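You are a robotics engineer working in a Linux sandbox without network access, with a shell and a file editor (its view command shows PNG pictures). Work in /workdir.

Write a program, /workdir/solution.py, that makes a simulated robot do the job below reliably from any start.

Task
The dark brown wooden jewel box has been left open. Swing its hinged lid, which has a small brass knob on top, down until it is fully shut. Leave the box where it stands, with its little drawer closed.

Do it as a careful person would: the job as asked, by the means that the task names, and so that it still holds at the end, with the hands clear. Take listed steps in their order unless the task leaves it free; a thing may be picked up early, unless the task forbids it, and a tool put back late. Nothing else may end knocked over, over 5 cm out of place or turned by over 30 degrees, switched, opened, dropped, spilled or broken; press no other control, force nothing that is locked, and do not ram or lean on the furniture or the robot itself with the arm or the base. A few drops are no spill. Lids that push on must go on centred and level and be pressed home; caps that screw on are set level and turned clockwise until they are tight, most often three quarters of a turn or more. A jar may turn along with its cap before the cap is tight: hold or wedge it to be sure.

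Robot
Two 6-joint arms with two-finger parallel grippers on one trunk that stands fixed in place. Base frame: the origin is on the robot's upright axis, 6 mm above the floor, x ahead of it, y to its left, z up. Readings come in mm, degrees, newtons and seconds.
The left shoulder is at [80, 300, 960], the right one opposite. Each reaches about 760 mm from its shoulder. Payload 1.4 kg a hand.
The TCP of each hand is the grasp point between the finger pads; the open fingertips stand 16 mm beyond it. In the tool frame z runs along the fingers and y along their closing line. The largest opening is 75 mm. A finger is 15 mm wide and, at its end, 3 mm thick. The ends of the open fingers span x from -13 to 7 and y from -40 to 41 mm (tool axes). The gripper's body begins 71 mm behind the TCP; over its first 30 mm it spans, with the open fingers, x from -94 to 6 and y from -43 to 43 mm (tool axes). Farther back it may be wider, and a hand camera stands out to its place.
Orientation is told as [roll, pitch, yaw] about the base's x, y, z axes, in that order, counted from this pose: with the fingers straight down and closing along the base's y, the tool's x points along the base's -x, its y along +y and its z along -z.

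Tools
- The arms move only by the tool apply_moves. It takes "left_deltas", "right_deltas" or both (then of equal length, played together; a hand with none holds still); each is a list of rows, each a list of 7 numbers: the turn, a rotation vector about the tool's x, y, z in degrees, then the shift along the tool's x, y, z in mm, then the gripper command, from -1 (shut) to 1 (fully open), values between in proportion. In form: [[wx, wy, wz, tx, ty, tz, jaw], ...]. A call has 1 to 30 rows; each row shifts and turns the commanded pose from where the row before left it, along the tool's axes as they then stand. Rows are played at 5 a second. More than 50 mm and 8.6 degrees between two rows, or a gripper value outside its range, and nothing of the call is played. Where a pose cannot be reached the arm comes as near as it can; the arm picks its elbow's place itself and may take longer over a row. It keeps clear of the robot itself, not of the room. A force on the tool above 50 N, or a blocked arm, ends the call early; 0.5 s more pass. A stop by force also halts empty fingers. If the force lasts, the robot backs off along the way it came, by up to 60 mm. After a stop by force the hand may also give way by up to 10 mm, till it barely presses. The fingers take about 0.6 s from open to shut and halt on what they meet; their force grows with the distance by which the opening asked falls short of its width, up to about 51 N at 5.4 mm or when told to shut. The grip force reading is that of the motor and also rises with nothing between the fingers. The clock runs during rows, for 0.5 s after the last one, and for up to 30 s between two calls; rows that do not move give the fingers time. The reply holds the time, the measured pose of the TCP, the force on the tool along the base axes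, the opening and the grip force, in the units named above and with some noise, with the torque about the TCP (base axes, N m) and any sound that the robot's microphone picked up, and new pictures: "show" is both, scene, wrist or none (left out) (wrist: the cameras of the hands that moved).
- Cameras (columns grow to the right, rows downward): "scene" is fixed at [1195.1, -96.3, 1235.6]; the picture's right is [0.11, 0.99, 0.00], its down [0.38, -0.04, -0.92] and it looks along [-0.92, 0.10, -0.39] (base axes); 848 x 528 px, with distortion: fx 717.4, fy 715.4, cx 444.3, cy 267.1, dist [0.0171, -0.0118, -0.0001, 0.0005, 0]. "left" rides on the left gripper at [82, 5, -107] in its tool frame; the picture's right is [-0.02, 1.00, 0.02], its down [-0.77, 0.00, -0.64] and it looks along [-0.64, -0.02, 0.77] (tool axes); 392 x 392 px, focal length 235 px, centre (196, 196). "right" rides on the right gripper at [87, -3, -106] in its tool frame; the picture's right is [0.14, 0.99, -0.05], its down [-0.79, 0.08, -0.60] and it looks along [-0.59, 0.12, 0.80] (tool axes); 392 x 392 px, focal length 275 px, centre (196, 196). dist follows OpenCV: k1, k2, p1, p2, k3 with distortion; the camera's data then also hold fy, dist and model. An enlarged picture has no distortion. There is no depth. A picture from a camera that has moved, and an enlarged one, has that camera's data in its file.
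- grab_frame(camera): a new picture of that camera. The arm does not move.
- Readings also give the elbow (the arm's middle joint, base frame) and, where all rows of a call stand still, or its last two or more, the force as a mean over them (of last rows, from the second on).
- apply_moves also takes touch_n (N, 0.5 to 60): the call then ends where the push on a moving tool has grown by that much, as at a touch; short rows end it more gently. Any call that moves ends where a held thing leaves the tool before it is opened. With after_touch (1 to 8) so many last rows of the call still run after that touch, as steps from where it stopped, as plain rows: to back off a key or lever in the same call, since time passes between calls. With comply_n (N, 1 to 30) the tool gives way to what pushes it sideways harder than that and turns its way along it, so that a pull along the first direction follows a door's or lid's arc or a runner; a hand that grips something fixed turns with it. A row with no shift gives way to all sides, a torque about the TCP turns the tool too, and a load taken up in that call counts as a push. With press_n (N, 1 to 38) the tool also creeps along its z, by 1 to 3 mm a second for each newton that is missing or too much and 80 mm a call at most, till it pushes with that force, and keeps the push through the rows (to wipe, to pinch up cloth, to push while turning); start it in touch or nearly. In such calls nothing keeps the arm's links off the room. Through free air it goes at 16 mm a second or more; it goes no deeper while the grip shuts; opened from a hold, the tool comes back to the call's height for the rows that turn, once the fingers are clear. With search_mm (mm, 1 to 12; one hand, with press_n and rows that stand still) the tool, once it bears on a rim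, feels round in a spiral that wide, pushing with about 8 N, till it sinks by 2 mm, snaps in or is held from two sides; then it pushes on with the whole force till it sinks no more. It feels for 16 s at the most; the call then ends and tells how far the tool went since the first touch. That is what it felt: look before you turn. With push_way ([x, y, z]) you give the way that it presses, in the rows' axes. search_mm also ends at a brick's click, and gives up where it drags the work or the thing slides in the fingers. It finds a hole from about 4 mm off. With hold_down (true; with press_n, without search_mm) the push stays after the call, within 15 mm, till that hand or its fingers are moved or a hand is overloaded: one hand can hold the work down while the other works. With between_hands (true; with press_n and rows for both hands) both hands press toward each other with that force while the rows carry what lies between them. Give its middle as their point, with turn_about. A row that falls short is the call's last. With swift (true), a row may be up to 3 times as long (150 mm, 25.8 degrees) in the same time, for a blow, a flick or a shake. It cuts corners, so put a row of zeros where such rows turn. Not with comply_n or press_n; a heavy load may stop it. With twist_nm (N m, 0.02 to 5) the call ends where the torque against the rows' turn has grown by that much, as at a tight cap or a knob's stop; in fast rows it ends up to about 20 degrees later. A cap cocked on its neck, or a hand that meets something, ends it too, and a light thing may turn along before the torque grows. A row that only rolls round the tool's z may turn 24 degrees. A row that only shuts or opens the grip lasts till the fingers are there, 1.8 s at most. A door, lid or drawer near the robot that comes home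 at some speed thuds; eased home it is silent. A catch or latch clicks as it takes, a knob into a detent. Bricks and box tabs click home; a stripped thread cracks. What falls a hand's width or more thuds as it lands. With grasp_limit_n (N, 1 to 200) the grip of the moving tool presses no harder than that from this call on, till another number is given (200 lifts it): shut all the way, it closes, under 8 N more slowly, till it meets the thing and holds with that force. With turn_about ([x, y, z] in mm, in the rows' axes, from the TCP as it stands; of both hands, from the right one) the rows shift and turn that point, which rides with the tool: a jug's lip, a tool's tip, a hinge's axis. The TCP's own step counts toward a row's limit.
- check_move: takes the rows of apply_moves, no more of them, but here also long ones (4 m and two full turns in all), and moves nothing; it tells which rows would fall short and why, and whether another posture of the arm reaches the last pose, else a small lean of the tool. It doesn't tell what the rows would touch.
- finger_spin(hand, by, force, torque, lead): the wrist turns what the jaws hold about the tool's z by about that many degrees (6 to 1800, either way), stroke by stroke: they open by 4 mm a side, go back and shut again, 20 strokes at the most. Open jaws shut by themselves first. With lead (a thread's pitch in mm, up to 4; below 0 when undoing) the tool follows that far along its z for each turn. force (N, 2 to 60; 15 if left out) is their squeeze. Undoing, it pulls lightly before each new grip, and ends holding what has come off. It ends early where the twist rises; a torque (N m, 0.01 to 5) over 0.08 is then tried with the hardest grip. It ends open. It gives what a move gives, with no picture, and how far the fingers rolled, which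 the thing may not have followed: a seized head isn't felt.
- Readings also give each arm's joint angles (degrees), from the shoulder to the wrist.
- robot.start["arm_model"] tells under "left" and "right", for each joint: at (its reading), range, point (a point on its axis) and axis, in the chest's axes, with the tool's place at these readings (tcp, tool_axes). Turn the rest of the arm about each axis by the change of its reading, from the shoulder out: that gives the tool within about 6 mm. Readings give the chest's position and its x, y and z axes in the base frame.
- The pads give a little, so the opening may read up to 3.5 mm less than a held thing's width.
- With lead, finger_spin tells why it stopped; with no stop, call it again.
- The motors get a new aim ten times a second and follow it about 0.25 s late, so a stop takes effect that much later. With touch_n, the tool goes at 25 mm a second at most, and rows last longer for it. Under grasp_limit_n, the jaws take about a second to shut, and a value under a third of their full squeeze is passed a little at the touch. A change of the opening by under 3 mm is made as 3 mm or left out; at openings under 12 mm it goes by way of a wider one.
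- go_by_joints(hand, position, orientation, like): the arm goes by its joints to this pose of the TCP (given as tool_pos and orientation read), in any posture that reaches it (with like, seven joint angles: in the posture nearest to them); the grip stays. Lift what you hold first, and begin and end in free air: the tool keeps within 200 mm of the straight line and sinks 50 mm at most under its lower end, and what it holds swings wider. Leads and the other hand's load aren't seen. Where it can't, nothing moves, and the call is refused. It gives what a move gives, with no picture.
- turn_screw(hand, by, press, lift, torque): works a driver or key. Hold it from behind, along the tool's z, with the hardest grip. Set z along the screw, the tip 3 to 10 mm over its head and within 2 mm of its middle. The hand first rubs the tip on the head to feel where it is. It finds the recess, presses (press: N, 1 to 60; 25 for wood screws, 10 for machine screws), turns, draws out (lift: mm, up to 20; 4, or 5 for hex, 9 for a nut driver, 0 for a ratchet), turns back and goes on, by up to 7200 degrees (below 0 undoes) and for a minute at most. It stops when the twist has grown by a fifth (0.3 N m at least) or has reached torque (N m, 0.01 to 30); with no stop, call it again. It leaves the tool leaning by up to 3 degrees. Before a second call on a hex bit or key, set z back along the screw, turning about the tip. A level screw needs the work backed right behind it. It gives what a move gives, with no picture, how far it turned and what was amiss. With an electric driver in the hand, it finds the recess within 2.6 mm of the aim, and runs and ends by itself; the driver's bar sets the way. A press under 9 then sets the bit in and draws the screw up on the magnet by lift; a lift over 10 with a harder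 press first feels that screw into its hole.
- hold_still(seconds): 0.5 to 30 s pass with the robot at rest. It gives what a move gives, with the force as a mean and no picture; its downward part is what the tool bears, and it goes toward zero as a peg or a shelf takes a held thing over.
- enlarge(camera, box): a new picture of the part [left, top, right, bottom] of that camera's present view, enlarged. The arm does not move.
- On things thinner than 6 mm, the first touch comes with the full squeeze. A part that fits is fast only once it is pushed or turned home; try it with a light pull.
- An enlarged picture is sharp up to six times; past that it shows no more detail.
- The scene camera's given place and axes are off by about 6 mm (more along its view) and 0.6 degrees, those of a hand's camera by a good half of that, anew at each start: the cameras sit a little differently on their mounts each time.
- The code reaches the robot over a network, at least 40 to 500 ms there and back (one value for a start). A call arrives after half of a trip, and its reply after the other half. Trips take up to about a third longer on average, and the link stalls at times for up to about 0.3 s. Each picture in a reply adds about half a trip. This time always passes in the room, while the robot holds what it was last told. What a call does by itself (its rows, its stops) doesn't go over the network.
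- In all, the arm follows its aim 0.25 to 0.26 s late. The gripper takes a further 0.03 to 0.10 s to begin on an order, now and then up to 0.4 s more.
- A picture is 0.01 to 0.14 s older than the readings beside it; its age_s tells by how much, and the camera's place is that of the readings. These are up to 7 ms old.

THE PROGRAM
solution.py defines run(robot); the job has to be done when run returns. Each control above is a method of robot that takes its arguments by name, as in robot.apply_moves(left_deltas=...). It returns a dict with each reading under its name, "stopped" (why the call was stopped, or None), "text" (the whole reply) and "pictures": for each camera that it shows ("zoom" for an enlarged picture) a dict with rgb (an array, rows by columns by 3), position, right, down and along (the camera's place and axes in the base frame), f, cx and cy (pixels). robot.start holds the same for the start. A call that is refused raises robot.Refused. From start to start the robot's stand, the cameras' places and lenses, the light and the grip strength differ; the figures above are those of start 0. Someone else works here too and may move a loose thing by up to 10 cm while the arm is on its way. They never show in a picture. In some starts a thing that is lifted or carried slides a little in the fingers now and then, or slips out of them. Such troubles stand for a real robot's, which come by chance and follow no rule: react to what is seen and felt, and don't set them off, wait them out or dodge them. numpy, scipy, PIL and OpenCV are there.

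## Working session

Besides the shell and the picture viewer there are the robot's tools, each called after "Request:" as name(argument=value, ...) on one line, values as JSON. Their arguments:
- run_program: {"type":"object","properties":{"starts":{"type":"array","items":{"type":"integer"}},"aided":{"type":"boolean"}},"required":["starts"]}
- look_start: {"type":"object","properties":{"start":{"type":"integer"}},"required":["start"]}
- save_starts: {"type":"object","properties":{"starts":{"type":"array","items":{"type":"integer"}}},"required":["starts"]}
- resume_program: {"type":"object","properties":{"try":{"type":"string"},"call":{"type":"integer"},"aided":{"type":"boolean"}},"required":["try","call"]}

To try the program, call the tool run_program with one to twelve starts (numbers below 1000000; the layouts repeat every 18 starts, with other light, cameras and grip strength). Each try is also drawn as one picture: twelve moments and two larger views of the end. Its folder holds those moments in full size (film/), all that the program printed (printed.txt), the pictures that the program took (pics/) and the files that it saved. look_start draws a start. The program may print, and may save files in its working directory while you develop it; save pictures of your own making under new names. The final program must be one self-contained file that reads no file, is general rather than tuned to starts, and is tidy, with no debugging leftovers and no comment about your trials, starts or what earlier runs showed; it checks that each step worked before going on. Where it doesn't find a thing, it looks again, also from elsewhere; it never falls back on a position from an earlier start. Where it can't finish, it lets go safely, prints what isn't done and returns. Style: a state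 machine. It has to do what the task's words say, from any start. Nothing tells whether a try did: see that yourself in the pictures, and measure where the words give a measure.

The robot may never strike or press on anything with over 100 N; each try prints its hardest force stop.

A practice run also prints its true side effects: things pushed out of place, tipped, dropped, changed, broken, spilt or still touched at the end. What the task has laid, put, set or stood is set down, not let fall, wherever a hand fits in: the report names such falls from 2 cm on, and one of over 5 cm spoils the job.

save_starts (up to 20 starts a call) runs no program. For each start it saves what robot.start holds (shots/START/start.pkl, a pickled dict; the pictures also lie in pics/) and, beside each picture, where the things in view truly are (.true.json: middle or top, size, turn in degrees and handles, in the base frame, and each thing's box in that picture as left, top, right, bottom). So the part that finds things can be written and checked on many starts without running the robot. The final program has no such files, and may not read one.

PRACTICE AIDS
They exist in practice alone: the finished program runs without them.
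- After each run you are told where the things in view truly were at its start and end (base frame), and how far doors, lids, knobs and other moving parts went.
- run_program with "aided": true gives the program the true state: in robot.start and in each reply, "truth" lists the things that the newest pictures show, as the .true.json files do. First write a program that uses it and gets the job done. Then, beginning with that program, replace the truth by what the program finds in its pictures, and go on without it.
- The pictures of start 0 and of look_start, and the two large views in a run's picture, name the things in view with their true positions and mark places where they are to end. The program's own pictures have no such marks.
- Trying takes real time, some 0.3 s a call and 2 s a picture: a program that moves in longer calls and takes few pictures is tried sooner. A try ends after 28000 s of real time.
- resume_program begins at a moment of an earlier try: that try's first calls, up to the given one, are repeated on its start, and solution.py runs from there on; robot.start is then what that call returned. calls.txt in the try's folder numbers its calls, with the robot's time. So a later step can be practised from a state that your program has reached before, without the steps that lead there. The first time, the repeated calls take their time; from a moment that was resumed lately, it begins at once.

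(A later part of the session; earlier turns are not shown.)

View /workdir/runs/018_start124/film.png

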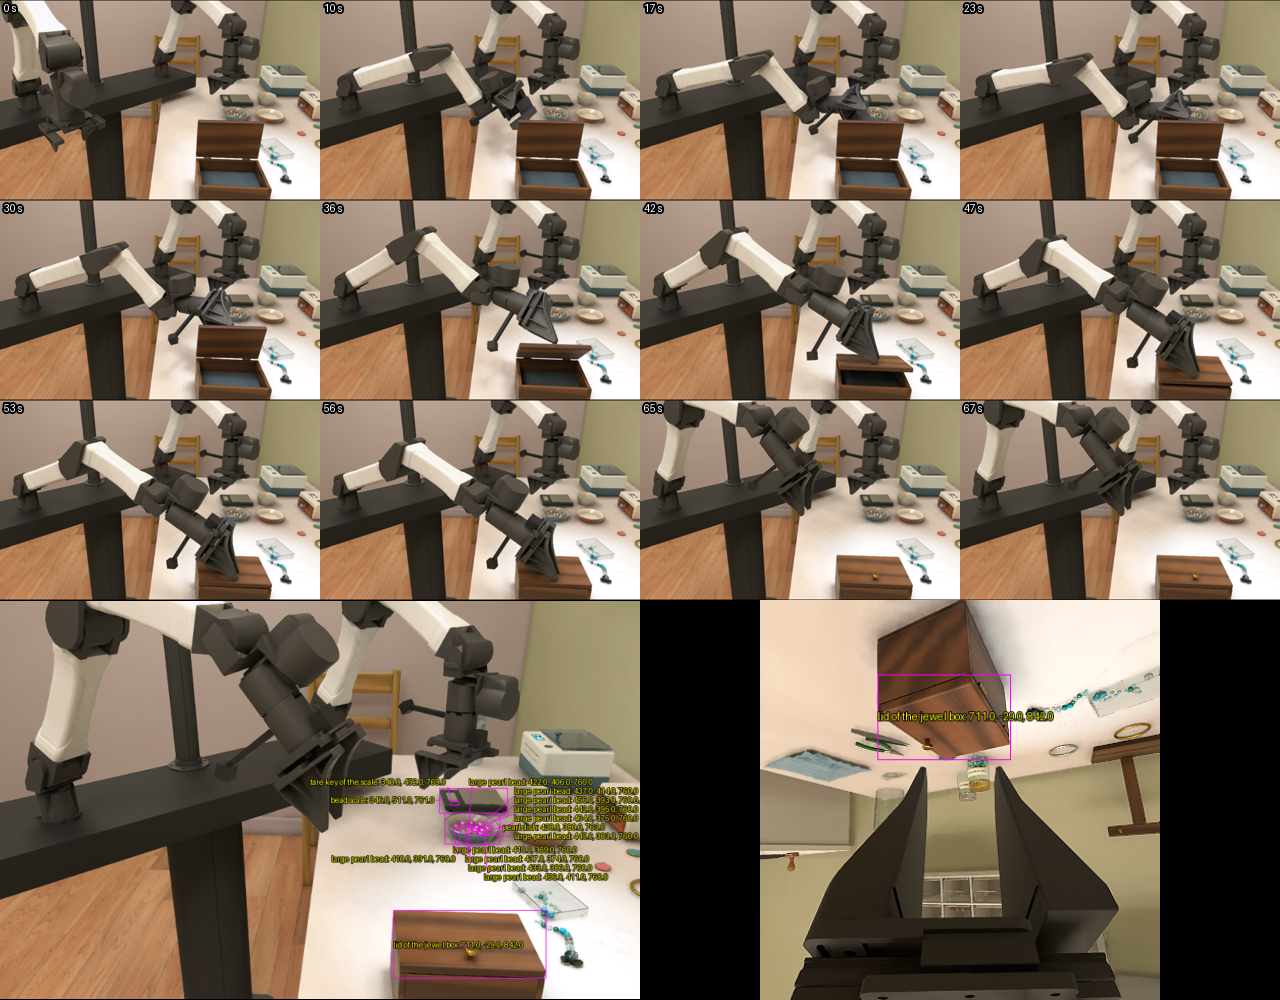

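Request:
run_program(starts=[5021,17383,40967,88214,123457,250006,371119,499992,604331,718280,845513,999985], aided=false)

```text
start 5021: the program ran to its end; ended at 74 s after 42 calls; force stops 0; side effects: none; picture: runs/019_start5021/film.png
truly, at the start (base frame, mm): lid of the jewel box middle [599.0, 23.0, 888.0], turned to 80.0 degrees (shut 0.0, open 100.0); large pearl bead middle [386.0, 380.0, 756.0], turned 92.0 degrees; large pearl bead middle [367.0, 383.0, 756.0], turned 55.0 degrees; large pearl bead middle [377.0, 387.0, 756.0], turned 166.0 degrees; pearl dish middle [375.0, 392.0, 758.0], turned -19.0 degrees; large pearl bead middle [357.0, 390.0, 756.0], turned 92.0 degrees; large pearl bead middle [368.0, 394.0, 756.0], turned -46.0 degrees; large pearl bead middle [379.0, 399.0, 756.0], turned -83.0 degrees; large pearl bead middle [390.0, 402.0, 756.0], turned -120.0 degrees; large pearl bead middle [359.0, 401.0, 756.0], turned 18.0 degrees; large pearl bead middle [370.0, 406.0, 756.0], turned 55.0 degrees; large pearl bead middle [381.0, 410.0, 756.0], turned 18.0 degrees; large pearl bead middle [361.0, 413.0, 756.0], turned 129.0 degrees; large pearl bead middle [372.0, 417.0, 756.0], turned -157.0 degrees; faceted bead middle [562.0, 277.0, 752.0], turned -6.0 degrees; small crystal bead middle [586.0, 280.0, 750.0], turned -5.0 degrees
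truly, at the end (base frame, mm): lid of the jewel box middle [636.0, -14.0, 837.0], turned to -0.0 degrees (shut 0.0, open 100.0); jewel box middle [636.0, -13.0, 789.0], turned 45.0 degrees; beading line middle [607.0, 222.0, 748.0]; small crystal bead middle [621.0, 216.0, 749.0], turned 84.0 degrees; small crystal bead middle [627.0, 216.0, 749.0], turned 109.0 degrees; crystal bead middle [629.0, 222.0, 750.0], turned 37.0 degrees; pearl bead middle [635.0, 217.0, 750.0], turned 65.0 degrees; faceted bead middle [562.0, 277.0, 752.0], turned -6.0 degrees; crystal bead middle [643.0, 216.0, 750.0], turned 99.0 degrees; speckled bead middle [617.0, 248.0, 752.0], turned -129.0 degrees; pearl bead middle [651.0, 218.0, 750.0], turned 115.0 degrees; small crystal bead middle [586.0, 280.0, 750.0], turned -5.0 degrees; speckled bead middle [660.0, 221.0, 751.0], turned 89.0 degrees; pearl bead middle [593.0, 282.0, 751.0], turned -95.0 degrees; oval bead middle [686.0, 189.0, 752.0], turned 42.0 degrees; faceted bead middle [680.0, 199.0, 751.0], turned 27.0 degrees
truly, parts that move: lid of the jewel box turns from 0 (shut) to 100 (open) degrees: 80 at the start, -0 to 80 on the way, -0 at the end
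The lid is shut.

start 17383: the program ran to its end; ended at 81 s after 44 calls; force stops 0; side effects: none; picture: runs/019_start17383/film.png
truly, at the start (base frame, mm): lid of the jewel box middle [697.0, 38.0, 893.0], turned to 80.0 degrees (shut 0.0, open 100.0); large pearl bead middle [475.0, 405.0, 761.0], turned 38.0 degrees; large pearl bead middle [466.0, 423.0, 761.0], turned 1.0 degrees; large pearl bead middle [476.0, 416.0, 761.0], turned 112.0 degrees; pearl dish middle [478.0, 421.0, 764.0], turned -73.0 degrees; large pearl bead middle [476.0, 428.0, 761.0], turned -100.0 degrees; large pearl bead middle [466.0, 434.0, 761.0], turned 38.0 degrees; large pearl bead middle [486.0, 422.0, 761.0], turned -137.0 degrees; large pearl bead middle [495.0, 415.0, 761.0], turned -174.0 degrees; large pearl bead middle [476.0, 440.0, 761.0], turned -36.0 degrees; large pearl bead middle [486.0, 434.0, 761.0], turned 1.0 degrees; large pearl bead middle [497.0, 427.0, 761.0], turned -36.0 degrees; large pearl bead middle [487.0, 445.0, 761.0], turned 75.0 degrees; large pearl bead middle [497.0, 439.0, 761.0], turned 149.0 degrees; tare key of the scale middle [379.0, 493.0, 771.0], slid to -0.0 (shut 0.0, open 2.0); power key of the scale middle [328.0, 544.0, 771.0], slid to -0.0 (shut 0.0, open 2.0)
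truly, at the end (base frame, mm): lid of the jewel box middle [734.0, 1.0, 843.0], turned to -0.0 degrees (shut 0.0, open 100.0); large pearl bead middle [475.0, 405.0, 761.0], turned 38.0 degrees; large pearl bead middle [466.0, 423.0, 761.0], turned 1.0 degrees; large pearl bead middle [476.0, 416.0, 761.0], turned 112.0 degrees; pearl dish middle [478.0, 421.0, 764.0], turned -73.0 degrees; large pearl bead middle [476.0, 428.0, 761.0], turned -100.0 degrees; large pearl bead middle [466.0, 434.0, 761.0], turned 38.0 degrees; large pearl bead middle [486.0, 422.0, 761.0], turned -137.0 degrees; large pearl bead middle [495.0, 415.0, 761.0], turned -174.0 degrees; large pearl bead middle [476.0, 440.0, 761.0], turned -36.0 degrees; large pearl bead middle [486.0, 434.0, 761.0], turned 1.0 degrees; large pearl bead middle [497.0, 427.0, 761.0], turned -36.0 degrees; large pearl bead middle [487.0, 445.0, 761.0], turned 75.0 degrees; large pearl bead middle [497.0, 439.0, 761.0], turned 149.0 degrees; tare key of the scale middle [379.0, 493.0, 771.0], slid to -0.0 (shut 0.0, open 2.0); jewel box middle [734.0, 1.0, 794.0], turned 46.0 degrees
truly, parts that move: lid of the jewel box turns from 0 (shut) to 100 (open) degrees: 80 at the start, -0 to 80 on the way, -0 at the end; tare key of the scale slides from 0 (shut) to 2 (open) mm: -0 at the start, -0 to -0 on the way, -0 at the end; power key of the scale slides from 0 (shut) to 2 (open) mm: -0 at the start, -0 to -0 on the way, -0 at the end; drawer of the jewel box slides from 0 (shut) to 70 (open) mm: 0 at the start, 0 to 0 on the way, 0 at the end
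The lid is shut.

start 40967: the program ran to its end; ended at 68 s after 42 calls; force stops 0; side effects: none; picture: runs/019_start40967/film.png
truly, at the start (base frame, mm): lid of the jewel box middle [599.0, 23.0, 888.0], turned to 80.0 degrees (shut 0.0, open 100.0); large pearl bead middle [386.0, 380.0, 756.0], turned 92.0 degrees; large pearl bead middle [367.0, 383.0, 756.0], turned 55.0 degrees; large pearl bead middle [377.0, 387.0, 756.0], turned 166.0 degrees; pearl dish middle [375.0, 392.0, 758.0], turned -19.0 degrees; large pearl bead middle [357.0, 390.0, 756.0], turned 92.0 degrees; large pearl bead middle [368.0, 394.0, 756.0], turned -46.0 degrees; large pearl bead middle [379.0, 399.0, 756.0], turned -83.0 degrees; large pearl bead middle [390.0, 402.0, 756.0], turned -120.0 degrees; large pearl bead middle [359.0, 401.0, 756.0], turned 18.0 degrees; large pearl bead middle [370.0, 406.0, 756.0], turned 55.0 degrees; large pearl bead middle [381.0, 410.0, 756.0], turned 18.0 degrees; large pearl bead middle [361.0, 413.0, 756.0], turned 129.0 degrees; large pearl bead middle [372.0, 417.0, 756.0], turned -157.0 degrees; faceted bead middle [562.0, 277.0, 752.0], turned -6.0 degrees; small crystal bead middle [586.0, 280.0, 750.0], turned -5.0 degrees
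truly, at the end (base frame, mm): lid of the jewel box middle [637.0, -16.0, 837.0], turned to -0.0 degrees (shut 0.0, open 100.0); jewel box middle [637.0, -16.0, 789.0], turned 47.0 degrees; beading line middle [607.0, 222.0, 748.0]; small crystal bead middle [621.0, 216.0, 749.0], turned 84.0 degrees; small crystal bead middle [627.0, 216.0, 749.0], turned 109.0 degrees; crystal bead middle [629.0, 222.0, 750.0], turned 37.0 degrees; pearl bead middle [635.0, 217.0, 750.0], turned 65.0 degrees; faceted bead middle [562.0, 277.0, 752.0], turned -6.0 degrees; crystal bead middle [643.0, 216.0, 750.0], turned 99.0 degrees; speckled bead middle [617.0, 248.0, 752.0], turned -129.0 degrees; pearl bead middle [651.0, 218.0, 750.0], turned 115.0 degrees; small crystal bead middle [586.0, 280.0, 750.0], turned -5.0 degrees; speckled bead middle [660.0, 221.0, 751.0], turned 89.0 degrees; pearl bead middle [593.0, 282.0, 751.0], turned -95.0 degrees; small crystal bead middle [606.0, 273.0, 750.0], turned -39.0 degrees; faceted bead middle [680.0, 199.0, 751.0], turned 27.0 degrees
truly, parts that move: lid of the jewel box turns from 0 (shut) to 100 (open) degrees: 80 at the start, -0 to 80 on the way, -0 at the end
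The lid is shut.

start 88214: the program ran to its end; ended at 64 s after 43 calls; force stops 0; side effects: none; picture: runs/019_start88214/film.png
truly, at the start (base frame, mm): lid of the jewel box middle [673.0, -23.0, 899.0], turned to 76.8 degrees (shut 0.0, open 100.0); large pearl bead middle [413.0, 341.0, 767.0], turned 40.0 degrees; large pearl bead middle [431.0, 333.0, 767.0], turned 78.0 degrees; large pearl bead middle [406.0, 350.0, 767.0], turned 78.0 degrees; large pearl bead middle [425.0, 343.0, 767.0], turned 152.0 degrees; large pearl bead middle [417.0, 352.0, 767.0], turned -61.0 degrees; pearl dish middle [424.0, 348.0, 770.0], turned -33.0 degrees; large pearl bead middle [410.0, 362.0, 767.0], turned 4.0 degrees; large pearl bead middle [429.0, 354.0, 767.0], turned -97.0 degrees; large pearl bead middle [422.0, 363.0, 767.0], turned 40.0 degrees; large pearl bead middle [441.0, 354.0, 767.0], turned -134.0 degrees; large pearl bead middle [415.0, 373.0, 767.0], turned 115.0 degrees; large pearl bead middle [434.0, 365.0, 767.0], turned 4.0 degrees; large pearl bead middle [427.0, 374.0, 767.0], turned -171.0 degrees; tare key of the scale middle [346.0, 430.0, 777.0], slid to -0.0 (shut 0.0, open 2.0); sorting dish middle [514.0, 446.0, 770.0], turned -39.0 degrees
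truly, at the end (base frame, mm): lid of the jewel box middle [709.0, -57.0, 849.0], turned to -0.0 degrees (shut 0.0, open 100.0); large pearl bead middle [413.0, 341.0, 767.0], turned 40.0 degrees; large pearl bead middle [431.0, 333.0, 767.0], turned 78.0 degrees; large pearl bead middle [406.0, 350.0, 767.0], turned 78.0 degrees; large pearl bead middle [425.0, 343.0, 767.0], turned 152.0 degrees; large pearl bead middle [417.0, 352.0, 767.0], turned -61.0 degrees; pearl dish middle [424.0, 348.0, 770.0], turned -33.0 degrees; large pearl bead middle [410.0, 362.0, 767.0], turned 4.0 degrees; large pearl bead middle [429.0, 354.0, 767.0], turned -97.0 degrees; large pearl bead middle [422.0, 363.0, 767.0], turned 40.0 degrees; large pearl bead middle [441.0, 354.0, 767.0], turned -134.0 degrees; large pearl bead middle [415.0, 373.0, 767.0], turned 115.0 degrees; large pearl bead middle [434.0, 365.0, 767.0], turned 4.0 degrees; large pearl bead middle [427.0, 374.0, 767.0], turned -171.0 degrees; tare key of the scale middle [346.0, 430.0, 777.0], slid to -0.0 (shut 0.0, open 2.0); sorting dish middle [514.0, 446.0, 770.0], turned -39.0 degrees
truly, parts that move: lid of the jewel box turns from 0 (shut) to 100 (open) degrees: 76.8 at the start, -0 to 76.8 on the way, -0 at the end; tare key of the scale slides from 0 (shut) to 2 (open) mm: -0 at the start, -0 to -0 on the way, -0 at the end; drawer of the jewel box slides from 0 (shut) to 70 (open) mm: 0 at the start, 0 to 0 on the way, 0 at the end
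The lid is shut.

start 123457: the program ran to its end; ended at 64 s after 43 calls; force stops 0; side effects: none; picture: runs/019_start123457/film.png
truly, at the start (base frame, mm): lid of the jewel box middle [697.0, 38.0, 893.0], turned to 80.0 degrees (shut 0.0, open 100.0); large pearl bead middle [475.0, 405.0, 761.0], turned 38.0 degrees; large pearl bead middle [466.0, 423.0, 761.0], turned 1.0 degrees; large pearl bead middle [476.0, 416.0, 761.0], turned 112.0 degrees; pearl dish middle [478.0, 421.0, 764.0], turned -73.0 degrees; large pearl bead middle [476.0, 428.0, 761.0], turned -100.0 degrees; large pearl bead middle [466.0, 434.0, 761.0], turned 38.0 degrees; large pearl bead middle [486.0, 422.0, 761.0], turned -137.0 degrees; large pearl bead middle [495.0, 415.0, 761.0], turned -174.0 degrees; large pearl bead middle [476.0, 440.0, 761.0], turned -36.0 degrees; large pearl bead middle [486.0, 434.0, 761.0], turned 1.0 degrees; large pearl bead middle [497.0, 427.0, 761.0], turned -36.0 degrees; large pearl bead middle [487.0, 445.0, 761.0], turned 75.0 degrees; large pearl bead middle [497.0, 439.0, 761.0], turned 149.0 degrees; tare key of the scale middle [379.0, 493.0, 771.0], slid to -0.0 (shut 0.0, open 2.0); power key of the scale middle [328.0, 544.0, 771.0], slid to -0.0 (shut 0.0, open 2.0)
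truly, at the end (base frame, mm): lid of the jewel box middle [734.0, 1.0, 843.0], turned to -0.0 degrees (shut 0.0, open 100.0); large pearl bead middle [475.0, 405.0, 761.0], turned 38.0 degrees; large pearl bead middle [466.0, 423.0, 761.0], turned 1.0 degrees; large pearl bead middle [476.0, 416.0, 761.0], turned 112.0 degrees; pearl dish middle [478.0, 421.0, 764.0], turned -73.0 degrees; large pearl bead middle [476.0, 428.0, 761.0], turned -100.0 degrees; large pearl bead middle [466.0, 434.0, 761.0], turned 38.0 degrees; large pearl bead middle [486.0, 422.0, 761.0], turned -137.0 degrees; large pearl bead middle [495.0, 415.0, 761.0], turned -174.0 degrees; large pearl bead middle [476.0, 440.0, 761.0], turned -36.0 degrees; large pearl bead middle [486.0, 434.0, 761.0], turned 1.0 degrees; large pearl bead middle [497.0, 427.0, 761.0], turned -36.0 degrees; large pearl bead middle [487.0, 445.0, 761.0], turned 75.0 degrees; large pearl bead middle [497.0, 439.0, 761.0], turned 149.0 degrees; tare key of the scale middle [379.0, 493.0, 771.0], slid to -0.0 (shut 0.0, open 2.0); jewel box middle [734.0, 2.0, 794.0], turned 46.0 degrees
truly, parts that move: lid of the jewel box turns from 0 (shut) to 100 (open) degrees: 80 at the start, -0 to 80 on the way, -0 at the end; tare key of the scale slides from 0 (shut) to 2 (open) mm: -0 at the start, -0 to -0 on the way, -0 at the end; power key of the scale slides from 0 (shut) to 2 (open) mm: -0 at the start, -0 to -0 on the way, -0 at the end
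The lid is shut.

start 250006: the program ran to its end; ended at 64 s after 44 calls; force stops 0; side effects: none; picture: runs/019_start250006/film.png
truly, at the start (base frame, mm): lid of the jewel box middle [665.0, 103.0, 884.0], turned to 88.0 degrees (shut 0.0, open 100.0); large pearl bead middle [398.0, 460.0, 753.0], turned 77.0 degrees; large pearl bead middle [424.0, 463.0, 752.0], turned 85.0 degrees; large pearl bead middle [387.0, 464.0, 753.0], turned 117.0 degrees; large pearl bead middle [407.0, 470.0, 753.0], turned -169.0 degrees; large pearl bead middle [395.0, 473.0, 752.0], turned -22.0 degrees; pearl dish middle [402.0, 474.0, 755.0], turned 5.0 degrees; large pearl bead middle [384.0, 476.0, 753.0], turned 42.0 degrees; large pearl bead middle [403.0, 482.0, 753.0], turned -58.0 degrees; large pearl bead middle [392.0, 484.0, 753.0], turned 78.0 degrees; large pearl bead middle [380.0, 487.0, 753.0], turned 151.0 degrees; large pearl bead middle [400.0, 493.0, 753.0], turned 41.0 degrees; large pearl bead middle [425.0, 497.0, 753.0], turned -23.0 degrees; large pearl bead middle [385.0, 504.0, 752.0], turned -152.0 degrees; faceted bead middle [613.0, 348.0, 749.0], turned -1.0 degrees; tare key of the scale middle [316.0, 525.0, 762.0], slid to -0.0 (shut 0.0, open 2.0)
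truly, at the end (base frame, mm): lid of the jewel box middle [710.0, 62.0, 834.0], turned to -0.0 degrees (shut 0.0, open 100.0); jewel box middle [710.0, 62.0, 785.0], turned 55.0 degrees; small crystal bead middle [679.0, 292.0, 746.0], turned 92.0 degrees; beading line middle [664.0, 305.0, 745.0]; small crystal bead middle [684.0, 294.0, 746.0], turned 45.0 degrees; crystal bead middle [684.0, 300.0, 747.0], turned 56.0 degrees; pearl bead middle [691.0, 294.0, 747.0], turned 69.0 degrees; faceted bead middle [613.0, 348.0, 749.0], turned -1.0 degrees; crystal bead middle [699.0, 294.0, 747.0], turned 103.0 degrees; pearl bead middle [675.0, 316.0, 748.0], turned -32.0 degrees; speckled bead middle [670.0, 324.0, 749.0], turned -124.0 degrees; pearl bead middle [706.0, 297.0, 747.0], turned 120.0 degrees; speckled bead middle [682.0, 322.0, 749.0], turned -92.0 degrees; small crystal bead middle [663.0, 338.0, 746.0], turned -34.0 degrees; small crystal bead middle [637.0, 354.0, 746.0], turned 0.0 degrees; speckled bead middle [715.0, 300.0, 747.0], turned 94.0 degrees
truly, parts that move: lid of the jewel box turns from 0 (shut) to 100 (open) degrees: 88 at the start, -0 to 88 on the way, -0 at the end; tare key of the scale slides from 0 (shut) to 2 (open) mm: -0 at the start, -0 to -0 on the way, -0 at the end
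The lid is shut.

start 371119: the program ran to its end; ended at 67 s after 44 calls; force stops 0; side effects: none; picture: runs/019_start371119/film.png
truly, at the start (base frame, mm): lid of the jewel box middle [697.0, 38.0, 893.0], turned to 80.0 degrees (shut 0.0, open 100.0); large pearl bead middle [475.0, 405.0, 761.0], turned 38.0 degrees; large pearl bead middle [466.0, 423.0, 761.0], turned 1.0 degrees; large pearl bead middle [476.0, 416.0, 761.0], turned 112.0 degrees; pearl dish middle [478.0, 421.0, 764.0], turned -73.0 degrees; large pearl bead middle [476.0, 428.0, 761.0], turned -100.0 degrees; large pearl bead middle [466.0, 434.0, 761.0], turned 38.0 degrees; large pearl bead middle [486.0, 422.0, 761.0], turned -137.0 degrees; large pearl bead middle [495.0, 415.0, 761.0], turned -174.0 degrees; large pearl bead middle [476.0, 440.0, 761.0], turned -36.0 degrees; large pearl bead middle [486.0, 434.0, 761.0], turned 1.0 degrees; large pearl bead middle [497.0, 427.0, 761.0], turned -36.0 degrees; large pearl bead middle [487.0, 445.0, 761.0], turned 75.0 degrees; large pearl bead middle [497.0, 439.0, 761.0], turned 149.0 degrees; tare key of the scale middle [379.0, 493.0, 771.0], slid to -0.0 (shut 0.0, open 2.0); power key of the scale middle [328.0, 544.0, 771.0], slid to -0.0 (shut 0.0, open 2.0)
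truly, at the end (base frame, mm): lid of the jewel box middle [734.0, 1.0, 843.0], turned to -0.0 degrees (shut 0.0, open 100.0); large pearl bead middle [475.0, 405.0, 761.0], turned 38.0 degrees; large pearl bead middle [466.0, 423.0, 761.0], turned 1.0 degrees; large pearl bead middle [476.0, 416.0, 761.0], turned 112.0 degrees; pearl dish middle [478.0, 421.0, 764.0], turned -73.0 degrees; large pearl bead middle [476.0, 428.0, 761.0], turned -100.0 degrees; large pearl bead middle [466.0, 434.0, 761.0], turned 38.0 degrees; large pearl bead middle [486.0, 422.0, 761.0], turned -137.0 degrees; large pearl bead middle [495.0, 415.0, 761.0], turned -174.0 degrees; large pearl bead middle [476.0, 440.0, 761.0], turned -36.0 degrees; large pearl bead middle [486.0, 434.0, 761.0], turned 1.0 degrees; large pearl bead middle [497.0, 427.0, 761.0], turned -36.0 degrees; large pearl bead middle [487.0, 445.0, 761.0], turned 75.0 degrees; large pearl bead middle [497.0, 439.0, 761.0], turned 149.0 degrees; tare key of the scale middle [379.0, 493.0, 771.0], slid to -0.0 (shut 0.0, open 2.0); jewel box middle [733.0, 1.0, 794.0], turned 46.0 degrees
truly, parts that move: lid of the jewel box turns from 0 (shut) to 100 (open) degrees: 80 at the start, -0 to 80.1 on the way, -0 at the end; tare key of the scale slides from 0 (shut) to 2 (open) mm: -0 at the start, -0 to -0 on the way, -0 at the end; power key of the scale slides from 0 (shut) to 2 (open) mm: -0 at the start, -0 to -0 on the way, -0 at the end; drawer of the jewel box slides from 0 (shut) to 70 (open) mm: 0 at the start, 0 to 0 on the way, 0 at the end
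The lid is shut.

start 499992: the program ran to its end; ended at 71 s after 46 calls; force stops 0; side effects: none; picture: runs/019_start499992/film.png
truly, at the start (base frame, mm): lid of the jewel box middle [667.0, -18.0, 884.0], turned to 84.2 degrees (shut 0.0, open 100.0); large pearl bead middle [484.0, 344.0, 752.0], turned 0.0 degrees; large pearl bead middle [493.0, 326.0, 752.0], turned 37.0 degrees; large pearl bead middle [485.0, 355.0, 752.0], turned 37.0 degrees; large pearl bead middle [494.0, 338.0, 752.0], turned 111.0 degrees; large pearl bead middle [495.0, 349.0, 752.0], turned -101.0 degrees; pearl dish middle [497.0, 342.0, 755.0], turned -74.0 degrees; large pearl bead middle [495.0, 361.0, 752.0], turned -37.0 degrees; large pearl bead middle [505.0, 343.0, 752.0], turned -138.0 degrees; large pearl bead middle [505.0, 354.0, 752.0], turned 0.0 degrees; large pearl bead middle [514.0, 335.0, 752.0], turned -175.0 degrees; large pearl bead middle [506.0, 366.0, 752.0], turned 74.0 degrees; large pearl bead middle [515.0, 348.0, 752.0], turned -37.0 degrees; large pearl bead middle [516.0, 360.0, 752.0], turned 148.0 degrees; tare key of the scale middle [382.0, 454.0, 761.0], slid to -0.0 (shut 0.0, open 2.0); power key of the scale middle [334.0, 508.0, 761.0], slid to -0.0 (shut 0.0, open 2.0)
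truly, at the end (base frame, mm): lid of the jewel box middle [703.0, -60.0, 834.0], turned to -0.0 degrees (shut 0.0, open 100.0); large pearl bead middle [484.0, 344.0, 752.0], turned 0.0 degrees; large pearl bead middle [493.0, 326.0, 752.0], turned 37.0 degrees; large pearl bead middle [485.0, 355.0, 752.0], turned 37.0 degrees; large pearl bead middle [494.0, 338.0, 752.0], turned 111.0 degrees; large pearl bead middle [495.0, 349.0, 752.0], turned -101.0 degrees; pearl dish middle [497.0, 342.0, 755.0], turned -74.0 degrees; large pearl bead middle [495.0, 361.0, 752.0], turned -37.0 degrees; large pearl bead middle [505.0, 343.0, 752.0], turned -138.0 degrees; large pearl bead middle [505.0, 354.0, 752.0], turned 0.0 degrees; large pearl bead middle [514.0, 335.0, 752.0], turned -175.0 degrees; large pearl bead middle [506.0, 366.0, 752.0], turned 74.0 degrees; large pearl bead middle [515.0, 348.0, 752.0], turned -37.0 degrees; large pearl bead middle [516.0, 360.0, 752.0], turned 148.0 degrees; tare key of the scale middle [382.0, 454.0, 761.0], slid to -0.0 (shut 0.0, open 2.0); power key of the scale middle [334.0, 508.0, 761.0], slid to -0.0 (shut 0.0, open 2.0)
truly, parts that move: lid of the jewel box turns from 0 (shut) to 100 (open) degrees: 84.2 at the start, -0 to 84.2 on the way, -0 at the end; tare key of the scale slides from 0 (shut) to 2 (open) mm: -0 at the start, -0 to -0 on the way, -0 at the end; power key of the scale slides from 0 (shut) to 2 (open) mm: -0 at the start, -0 to -0 on the way, -0 at the end; drawer of the jewel box slides from 0 (shut) to 70 (open) mm: 0 at the start, 0 to 0 on the way, 0 at the end
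The lid is shut.

start 604331: the program ran to its end; ended at 60 s after 43 calls; force stops 0; side effects: none; picture: runs/019_start604331/film.png
truly, at the start (base frame, mm): lid of the jewel box middle [599.0, 23.0, 888.0], turned to 80.0 degrees (shut 0.0, open 100.0); large pearl bead middle [386.0, 380.0, 756.0], turned 92.0 degrees; large pearl bead middle [367.0, 383.0, 756.0], turned 55.0 degrees; large pearl bead middle [377.0, 387.0, 756.0], turned 166.0 degrees; pearl dish middle [375.0, 392.0, 758.0], turned -19.0 degrees; large pearl bead middle [357.0, 390.0, 756.0], turned 92.0 degrees; large pearl bead middle [368.0, 394.0, 756.0], turned -46.0 degrees; large pearl bead middle [379.0, 399.0, 756.0], turned -83.0 degrees; large pearl bead middle [390.0, 402.0, 756.0], turned -120.0 degrees; large pearl bead middle [359.0, 401.0, 756.0], turned 18.0 degrees; large pearl bead middle [370.0, 406.0, 756.0], turned 55.0 degrees; large pearl bead middle [381.0, 410.0, 756.0], turned 18.0 degrees; large pearl bead middle [361.0, 413.0, 756.0], turned 129.0 degrees; large pearl bead middle [372.0, 417.0, 756.0], turned -157.0 degrees; faceted bead middle [562.0, 277.0, 752.0], turned -6.0 degrees; faceted bead middle [592.0, 292.0, 752.0], turned -18.0 degrees
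truly, at the end (base frame, mm): lid of the jewel box middle [637.0, -14.0, 837.0], turned to -0.0 degrees (shut 0.0, open 100.0); jewel box middle [637.0, -14.0, 789.0], turned 45.0 degrees; drawer of the jewel box middle [648.0, -25.0, 765.0], slid to 0.0 (shut 0.0, open 70.0); beading line middle [607.0, 222.0, 748.0]; crystal bead middle [643.0, 216.0, 750.0], turned 99.0 degrees; faceted bead middle [562.0, 277.0, 752.0], turned -6.0 degrees; speckled bead middle [617.0, 248.0, 752.0], turned -129.0 degrees; pearl bead middle [651.0, 218.0, 750.0], turned 115.0 degrees; speckled bead middle [660.0, 221.0, 751.0], turned 89.0 degrees; oval bead middle [686.0, 189.0, 752.0], turned 42.0 degrees; faceted bead middle [680.0, 199.0, 751.0], turned 27.0 degrees; faceted bead middle [675.0, 207.0, 752.0], turned 33.0 degrees; pearl bead middle [593.0, 282.0, 751.0], turned -95.0 degrees; speckled bead middle [669.0, 215.0, 751.0], turned 45.0 degrees; flower pendant middle [697.0, 169.0, 751.0], turned -45.0 degrees; faceted bead middle [592.0, 292.0, 752.0], turned -18.0 degrees
truly, parts that move: lid of the jewel box turns from 0 (shut) to 100 (open) degrees: 80 at the start, 0 to 80 on the way, -0 at the end; drawer of the jewel box slides from 0 (shut) to 70 (open) mm: 0 at the start, 0 to 0 on the way, 0 at the end
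The lid is shut.

start 718280: the program ran to its end; ended at 57 s after 42 calls; force stops 0; side effects: none; picture: runs/019_start718280/film.png
truly, at the start (base frame, mm): lid of the jewel box middle [622.0, 124.0, 892.0], turned to 72.2 degrees (shut 0.0, open 100.0); large pearl bead middle [393.0, 479.0, 761.0], turned 83.0 degrees; large pearl bead middle [382.0, 481.0, 761.0], turned 120.0 degrees; large pearl bead middle [412.0, 485.0, 761.0], turned 120.0 degrees; large pearl bead middle [400.0, 487.0, 761.0], turned -166.0 degrees; pearl dish middle [397.0, 491.0, 764.0], turned 9.0 degrees; pearl bead middle [581.0, 385.0, 757.0], turned -88.0 degrees; faceted bead middle [578.0, 395.0, 757.0], turned -12.0 degrees; beading line middle [603.0, 318.0, 754.0]; bead tray middle [592.0, 389.0, 759.0], turned -22.0 degrees; speckled bead middle [608.0, 355.0, 758.0], turned -122.0 degrees; crystal bead middle [623.0, 330.0, 755.0], turned 50.0 degrees; crystal bead middle [612.0, 378.0, 757.0], turned -140.0 degrees; crystal bead middle [620.0, 369.0, 757.0], turned -26.0 degrees; pearl bead middle [630.0, 325.0, 756.0], turned 72.0 degrees; crystal bead middle [638.0, 325.0, 755.0], turned 106.0 degrees
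truly, at the end (base frame, mm): lid of the jewel box middle [658.0, 97.0, 843.0], turned to -0.0 degrees (shut 0.0, open 100.0); jewel box middle [657.0, 97.0, 794.0], turned 51.0 degrees; drawer of the jewel box middle [670.0, 87.0, 770.0], slid to 0.0 (shut 0.0, open 70.0); beading line middle [603.0, 318.0, 754.0]; small crystal bead middle [617.0, 323.0, 755.0], turned 95.0 degrees; crystal bead middle [623.0, 330.0, 755.0], turned 50.0 degrees; pearl bead middle [630.0, 325.0, 756.0], turned 72.0 degrees; faceted bead middle [551.0, 377.0, 758.0], turned 1.0 degrees; crystal bead middle [638.0, 325.0, 755.0], turned 106.0 degrees; speckled bead middle [608.0, 355.0, 758.0], turned -122.0 degrees; pearl bead middle [646.0, 328.0, 755.0], turned 122.0 degrees; speckled bead middle [654.0, 332.0, 756.0], turned 96.0 degrees; oval bead middle [684.0, 304.0, 757.0], turned 48.0 degrees; faceted bead middle [677.0, 313.0, 757.0], turned 34.0 degrees; faceted bead middle [671.0, 321.0, 757.0], turned 39.0 degrees; pearl bead middle [581.0, 385.0, 757.0], turned -88.0 degrees
truly, parts that move: lid of the jewel box turns from 0 (shut) to 100 (open) degrees: 72.2 at the start, -0 to 72.2 on the way, -0 at the end; drawer of the jewel box slides from 0 (shut) to 70 (open) mm: 0 at the start, 0 to 0 on the way, 0 at the end; leaf of the tweezers turns from 0 (shut) to 5 (open) degrees: -0 at the start, -0 to -0 on the way, -0 at the end
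The lid is shut.

start 845513: the program ran to its end; ended at 81 s after 43 calls; force stops 0; side effects: none; picture: runs/019_start845513/film.png
truly, at the start (base frame, mm): lid of the jewel box middle [599.0, 23.0, 888.0], turned to 80.0 degrees (shut 0.0, open 100.0); large pearl bead middle [386.0, 380.0, 756.0], turned 92.0 degrees; large pearl bead middle [367.0, 383.0, 756.0], turned 55.0 degrees; large pearl bead middle [377.0, 387.0, 756.0], turned 166.0 degrees; pearl dish middle [375.0, 392.0, 758.0], turned -19.0 degrees; large pearl bead middle [357.0, 390.0, 756.0], turned 92.0 degrees; large pearl bead middle [368.0, 394.0, 756.0], turned -46.0 degrees; large pearl bead middle [379.0, 399.0, 756.0], turned -83.0 degrees; large pearl bead middle [390.0, 402.0, 756.0], turned -120.0 degrees; large pearl bead middle [359.0, 401.0, 756.0], turned 18.0 degrees; large pearl bead middle [370.0, 406.0, 756.0], turned 55.0 degrees; large pearl bead middle [381.0, 410.0, 756.0], turned 18.0 degrees; large pearl bead middle [361.0, 413.0, 756.0], turned 129.0 degrees; large pearl bead middle [372.0, 417.0, 756.0], turned -157.0 degrees; faceted bead middle [562.0, 277.0, 752.0], turned -6.0 degrees; small crystal bead middle [586.0, 280.0, 750.0], turned -5.0 degrees
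truly, at the end (base frame, mm): lid of the jewel box middle [636.0, -14.0, 837.0], turned to -0.0 degrees (shut 0.0, open 100.0); large pearl bead middle [386.0, 380.0, 756.0], turned 92.0 degrees; large pearl bead middle [367.0, 383.0, 756.0], turned 55.0 degrees; large pearl bead middle [377.0, 387.0, 756.0], turned 166.0 degrees; pearl dish middle [375.0, 392.0, 758.0], turned -19.0 degrees; large pearl bead middle [357.0, 390.0, 756.0], turned 92.0 degrees; large pearl bead middle [368.0, 394.0, 756.0], turned -46.0 degrees; large pearl bead middle [379.0, 399.0, 756.0], turned -83.0 degrees; large pearl bead middle [390.0, 402.0, 756.0], turned -120.0 degrees; large pearl bead middle [359.0, 401.0, 756.0], turned 18.0 degrees; large pearl bead middle [370.0, 406.0, 756.0], turned 55.0 degrees; large pearl bead middle [381.0, 410.0, 756.0], turned 18.0 degrees; large pearl bead middle [361.0, 413.0, 756.0], turned 129.0 degrees; large pearl bead middle [372.0, 417.0, 756.0], turned -157.0 degrees; faceted bead middle [562.0, 277.0, 752.0], turned -6.0 degrees; small crystal bead middle [586.0, 280.0, 750.0], turned -5.0 degrees
truly, parts that move: lid of the jewel box turns from 0 (shut) to 100 (open) degrees: 80 at the start, 0 to 80 on the way, -0 at the end; drawer of the jewel box slides from 0 (shut) to 70 (open) mm: 0 at the start, 0 to 0 on the way, 0 at the end
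The lid is shut.

start 999985: the program ran to its end; ended at 83 s after 43 calls; force stops 0; side effects: none; picture: runs/019_start999985/film.png
truly, at the start (base frame, mm): lid of the jewel box middle [697.0, 38.0, 893.0], turned to 80.0 degrees (shut 0.0, open 100.0); large pearl bead middle [475.0, 405.0, 761.0], turned 38.0 degrees; large pearl bead middle [466.0, 423.0, 761.0], turned 1.0 degrees; large pearl bead middle [476.0, 416.0, 761.0], turned 112.0 degrees; pearl dish middle [478.0, 421.0, 764.0], turned -73.0 degrees; large pearl bead middle [476.0, 428.0, 761.0], turned -100.0 degrees; large pearl bead middle [495.0, 415.0, 761.0], turned -174.0 degrees; large pearl bead middle [486.0, 422.0, 761.0], turned -137.0 degrees; large pearl bead middle [466.0, 434.0, 761.0], turned 38.0 degrees; large pearl bead middle [486.0, 434.0, 761.0], turned 1.0 degrees; large pearl bead middle [476.0, 440.0, 761.0], turned -36.0 degrees; large pearl bead middle [497.0, 427.0, 761.0], turned -36.0 degrees; large pearl bead middle [487.0, 445.0, 761.0], turned 75.0 degrees; large pearl bead middle [497.0, 439.0, 761.0], turned 149.0 degrees; tare key of the scale middle [379.0, 493.0, 771.0], slid to -0.0 (shut 0.0, open 2.0); power key of the scale middle [328.0, 544.0, 771.0], slid to -0.0 (shut 0.0, open 2.0)
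truly, at the end (base frame, mm): lid of the jewel box middle [729.0, -2.0, 843.0], turned to -0.0 degrees (shut 0.0, open 100.0); large pearl bead middle [475.0, 405.0, 761.0], turned 38.0 degrees; large pearl bead middle [466.0, 423.0, 761.0], turned 1.0 degrees; large pearl bead middle [476.0, 416.0, 761.0], turned 112.0 degrees; pearl dish middle [478.0, 421.0, 764.0], turned -73.0 degrees; large pearl bead middle [476.0, 428.0, 761.0], turned -100.0 degrees; large pearl bead middle [495.0, 415.0, 761.0], turned -174.0 degrees; large pearl bead middle [486.0, 422.0, 761.0], turned -137.0 degrees; large pearl bead middle [466.0, 434.0, 761.0], turned 38.0 degrees; large pearl bead middle [486.0, 434.0, 761.0], turned 1.0 degrees; large pearl bead middle [476.0, 440.0, 761.0], turned -36.0 degrees; large pearl bead middle [497.0, 427.0, 761.0], turned -36.0 degrees; large pearl bead middle [487.0, 445.0, 761.0], turned 75.0 degrees; large pearl bead middle [497.0, 439.0, 761.0], turned 149.0 degrees; tare key of the scale middle [379.0, 493.0, 771.0], slid to -0.0 (shut 0.0, open 2.0); jewel box middle [728.0, -1.0, 794.0], turned 44.0 degrees
truly, parts that move: lid of the jewel box turns from 0 (shut) to 100 (open) degrees: 80 at the start, 0 to 80 on the way, -0 at the end; tare key of the scale slides from 0 (shut) to 2 (open) mm: -0 at the start, -0 to -0 on the way, -0 at the end; power key of the scale slides from 0 (shut) to 2 (open) mm: -0 at the start, -0 to -0 on the way, -0 at the end; drawer of the jewel box slides from 0 (shut) to 70 (open) mm: 0 at the start, 0 to 0 on the way, 0 at the end
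The lid is shut.
```

View /workdir/runs/019_start999985/film.png

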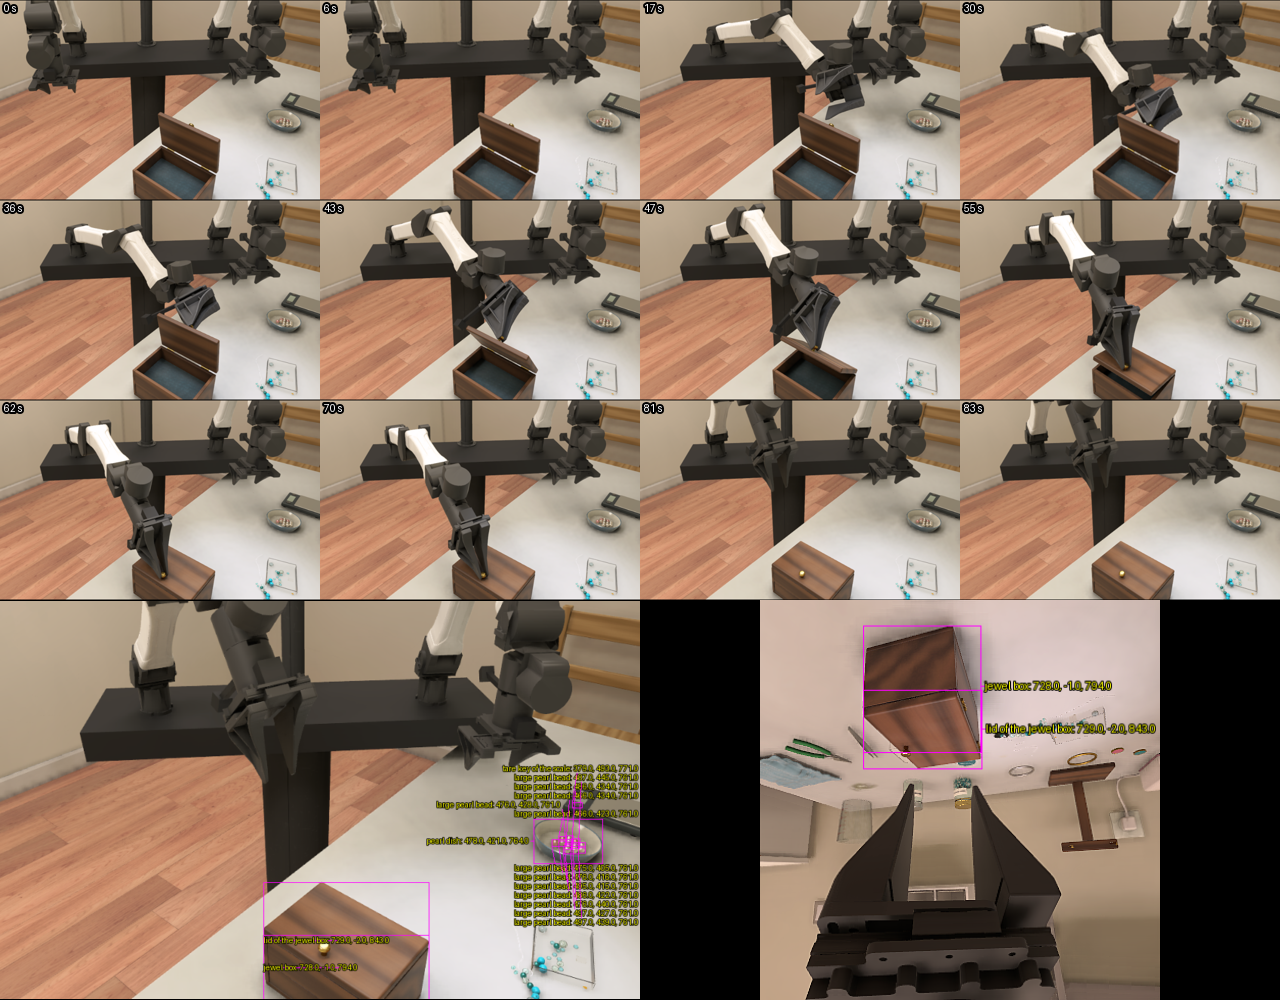

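```bash
cd /workdir && for d in runs/01[789]_*; do cmp -s solution.py $d/solution.py || echo differs $d; done; cat runs/01[789]_*/printed.txt | sort | uniq -c; grep -n "truth\|open(\|imwrite\|pickle\|print(" solution.py; for d in runs/01[789]_*; do wc -l < $d/calls.txt; done | sort -n | uniq -c
```

```text
     30 The lid is shut.
728:        print(f"Not done: {reason}.")
748:            print("The lid is shut.")
850:        print("The lid is shut.")
      6 41
      5 42
      8 43
      6 44
      3 45
      2 46
```

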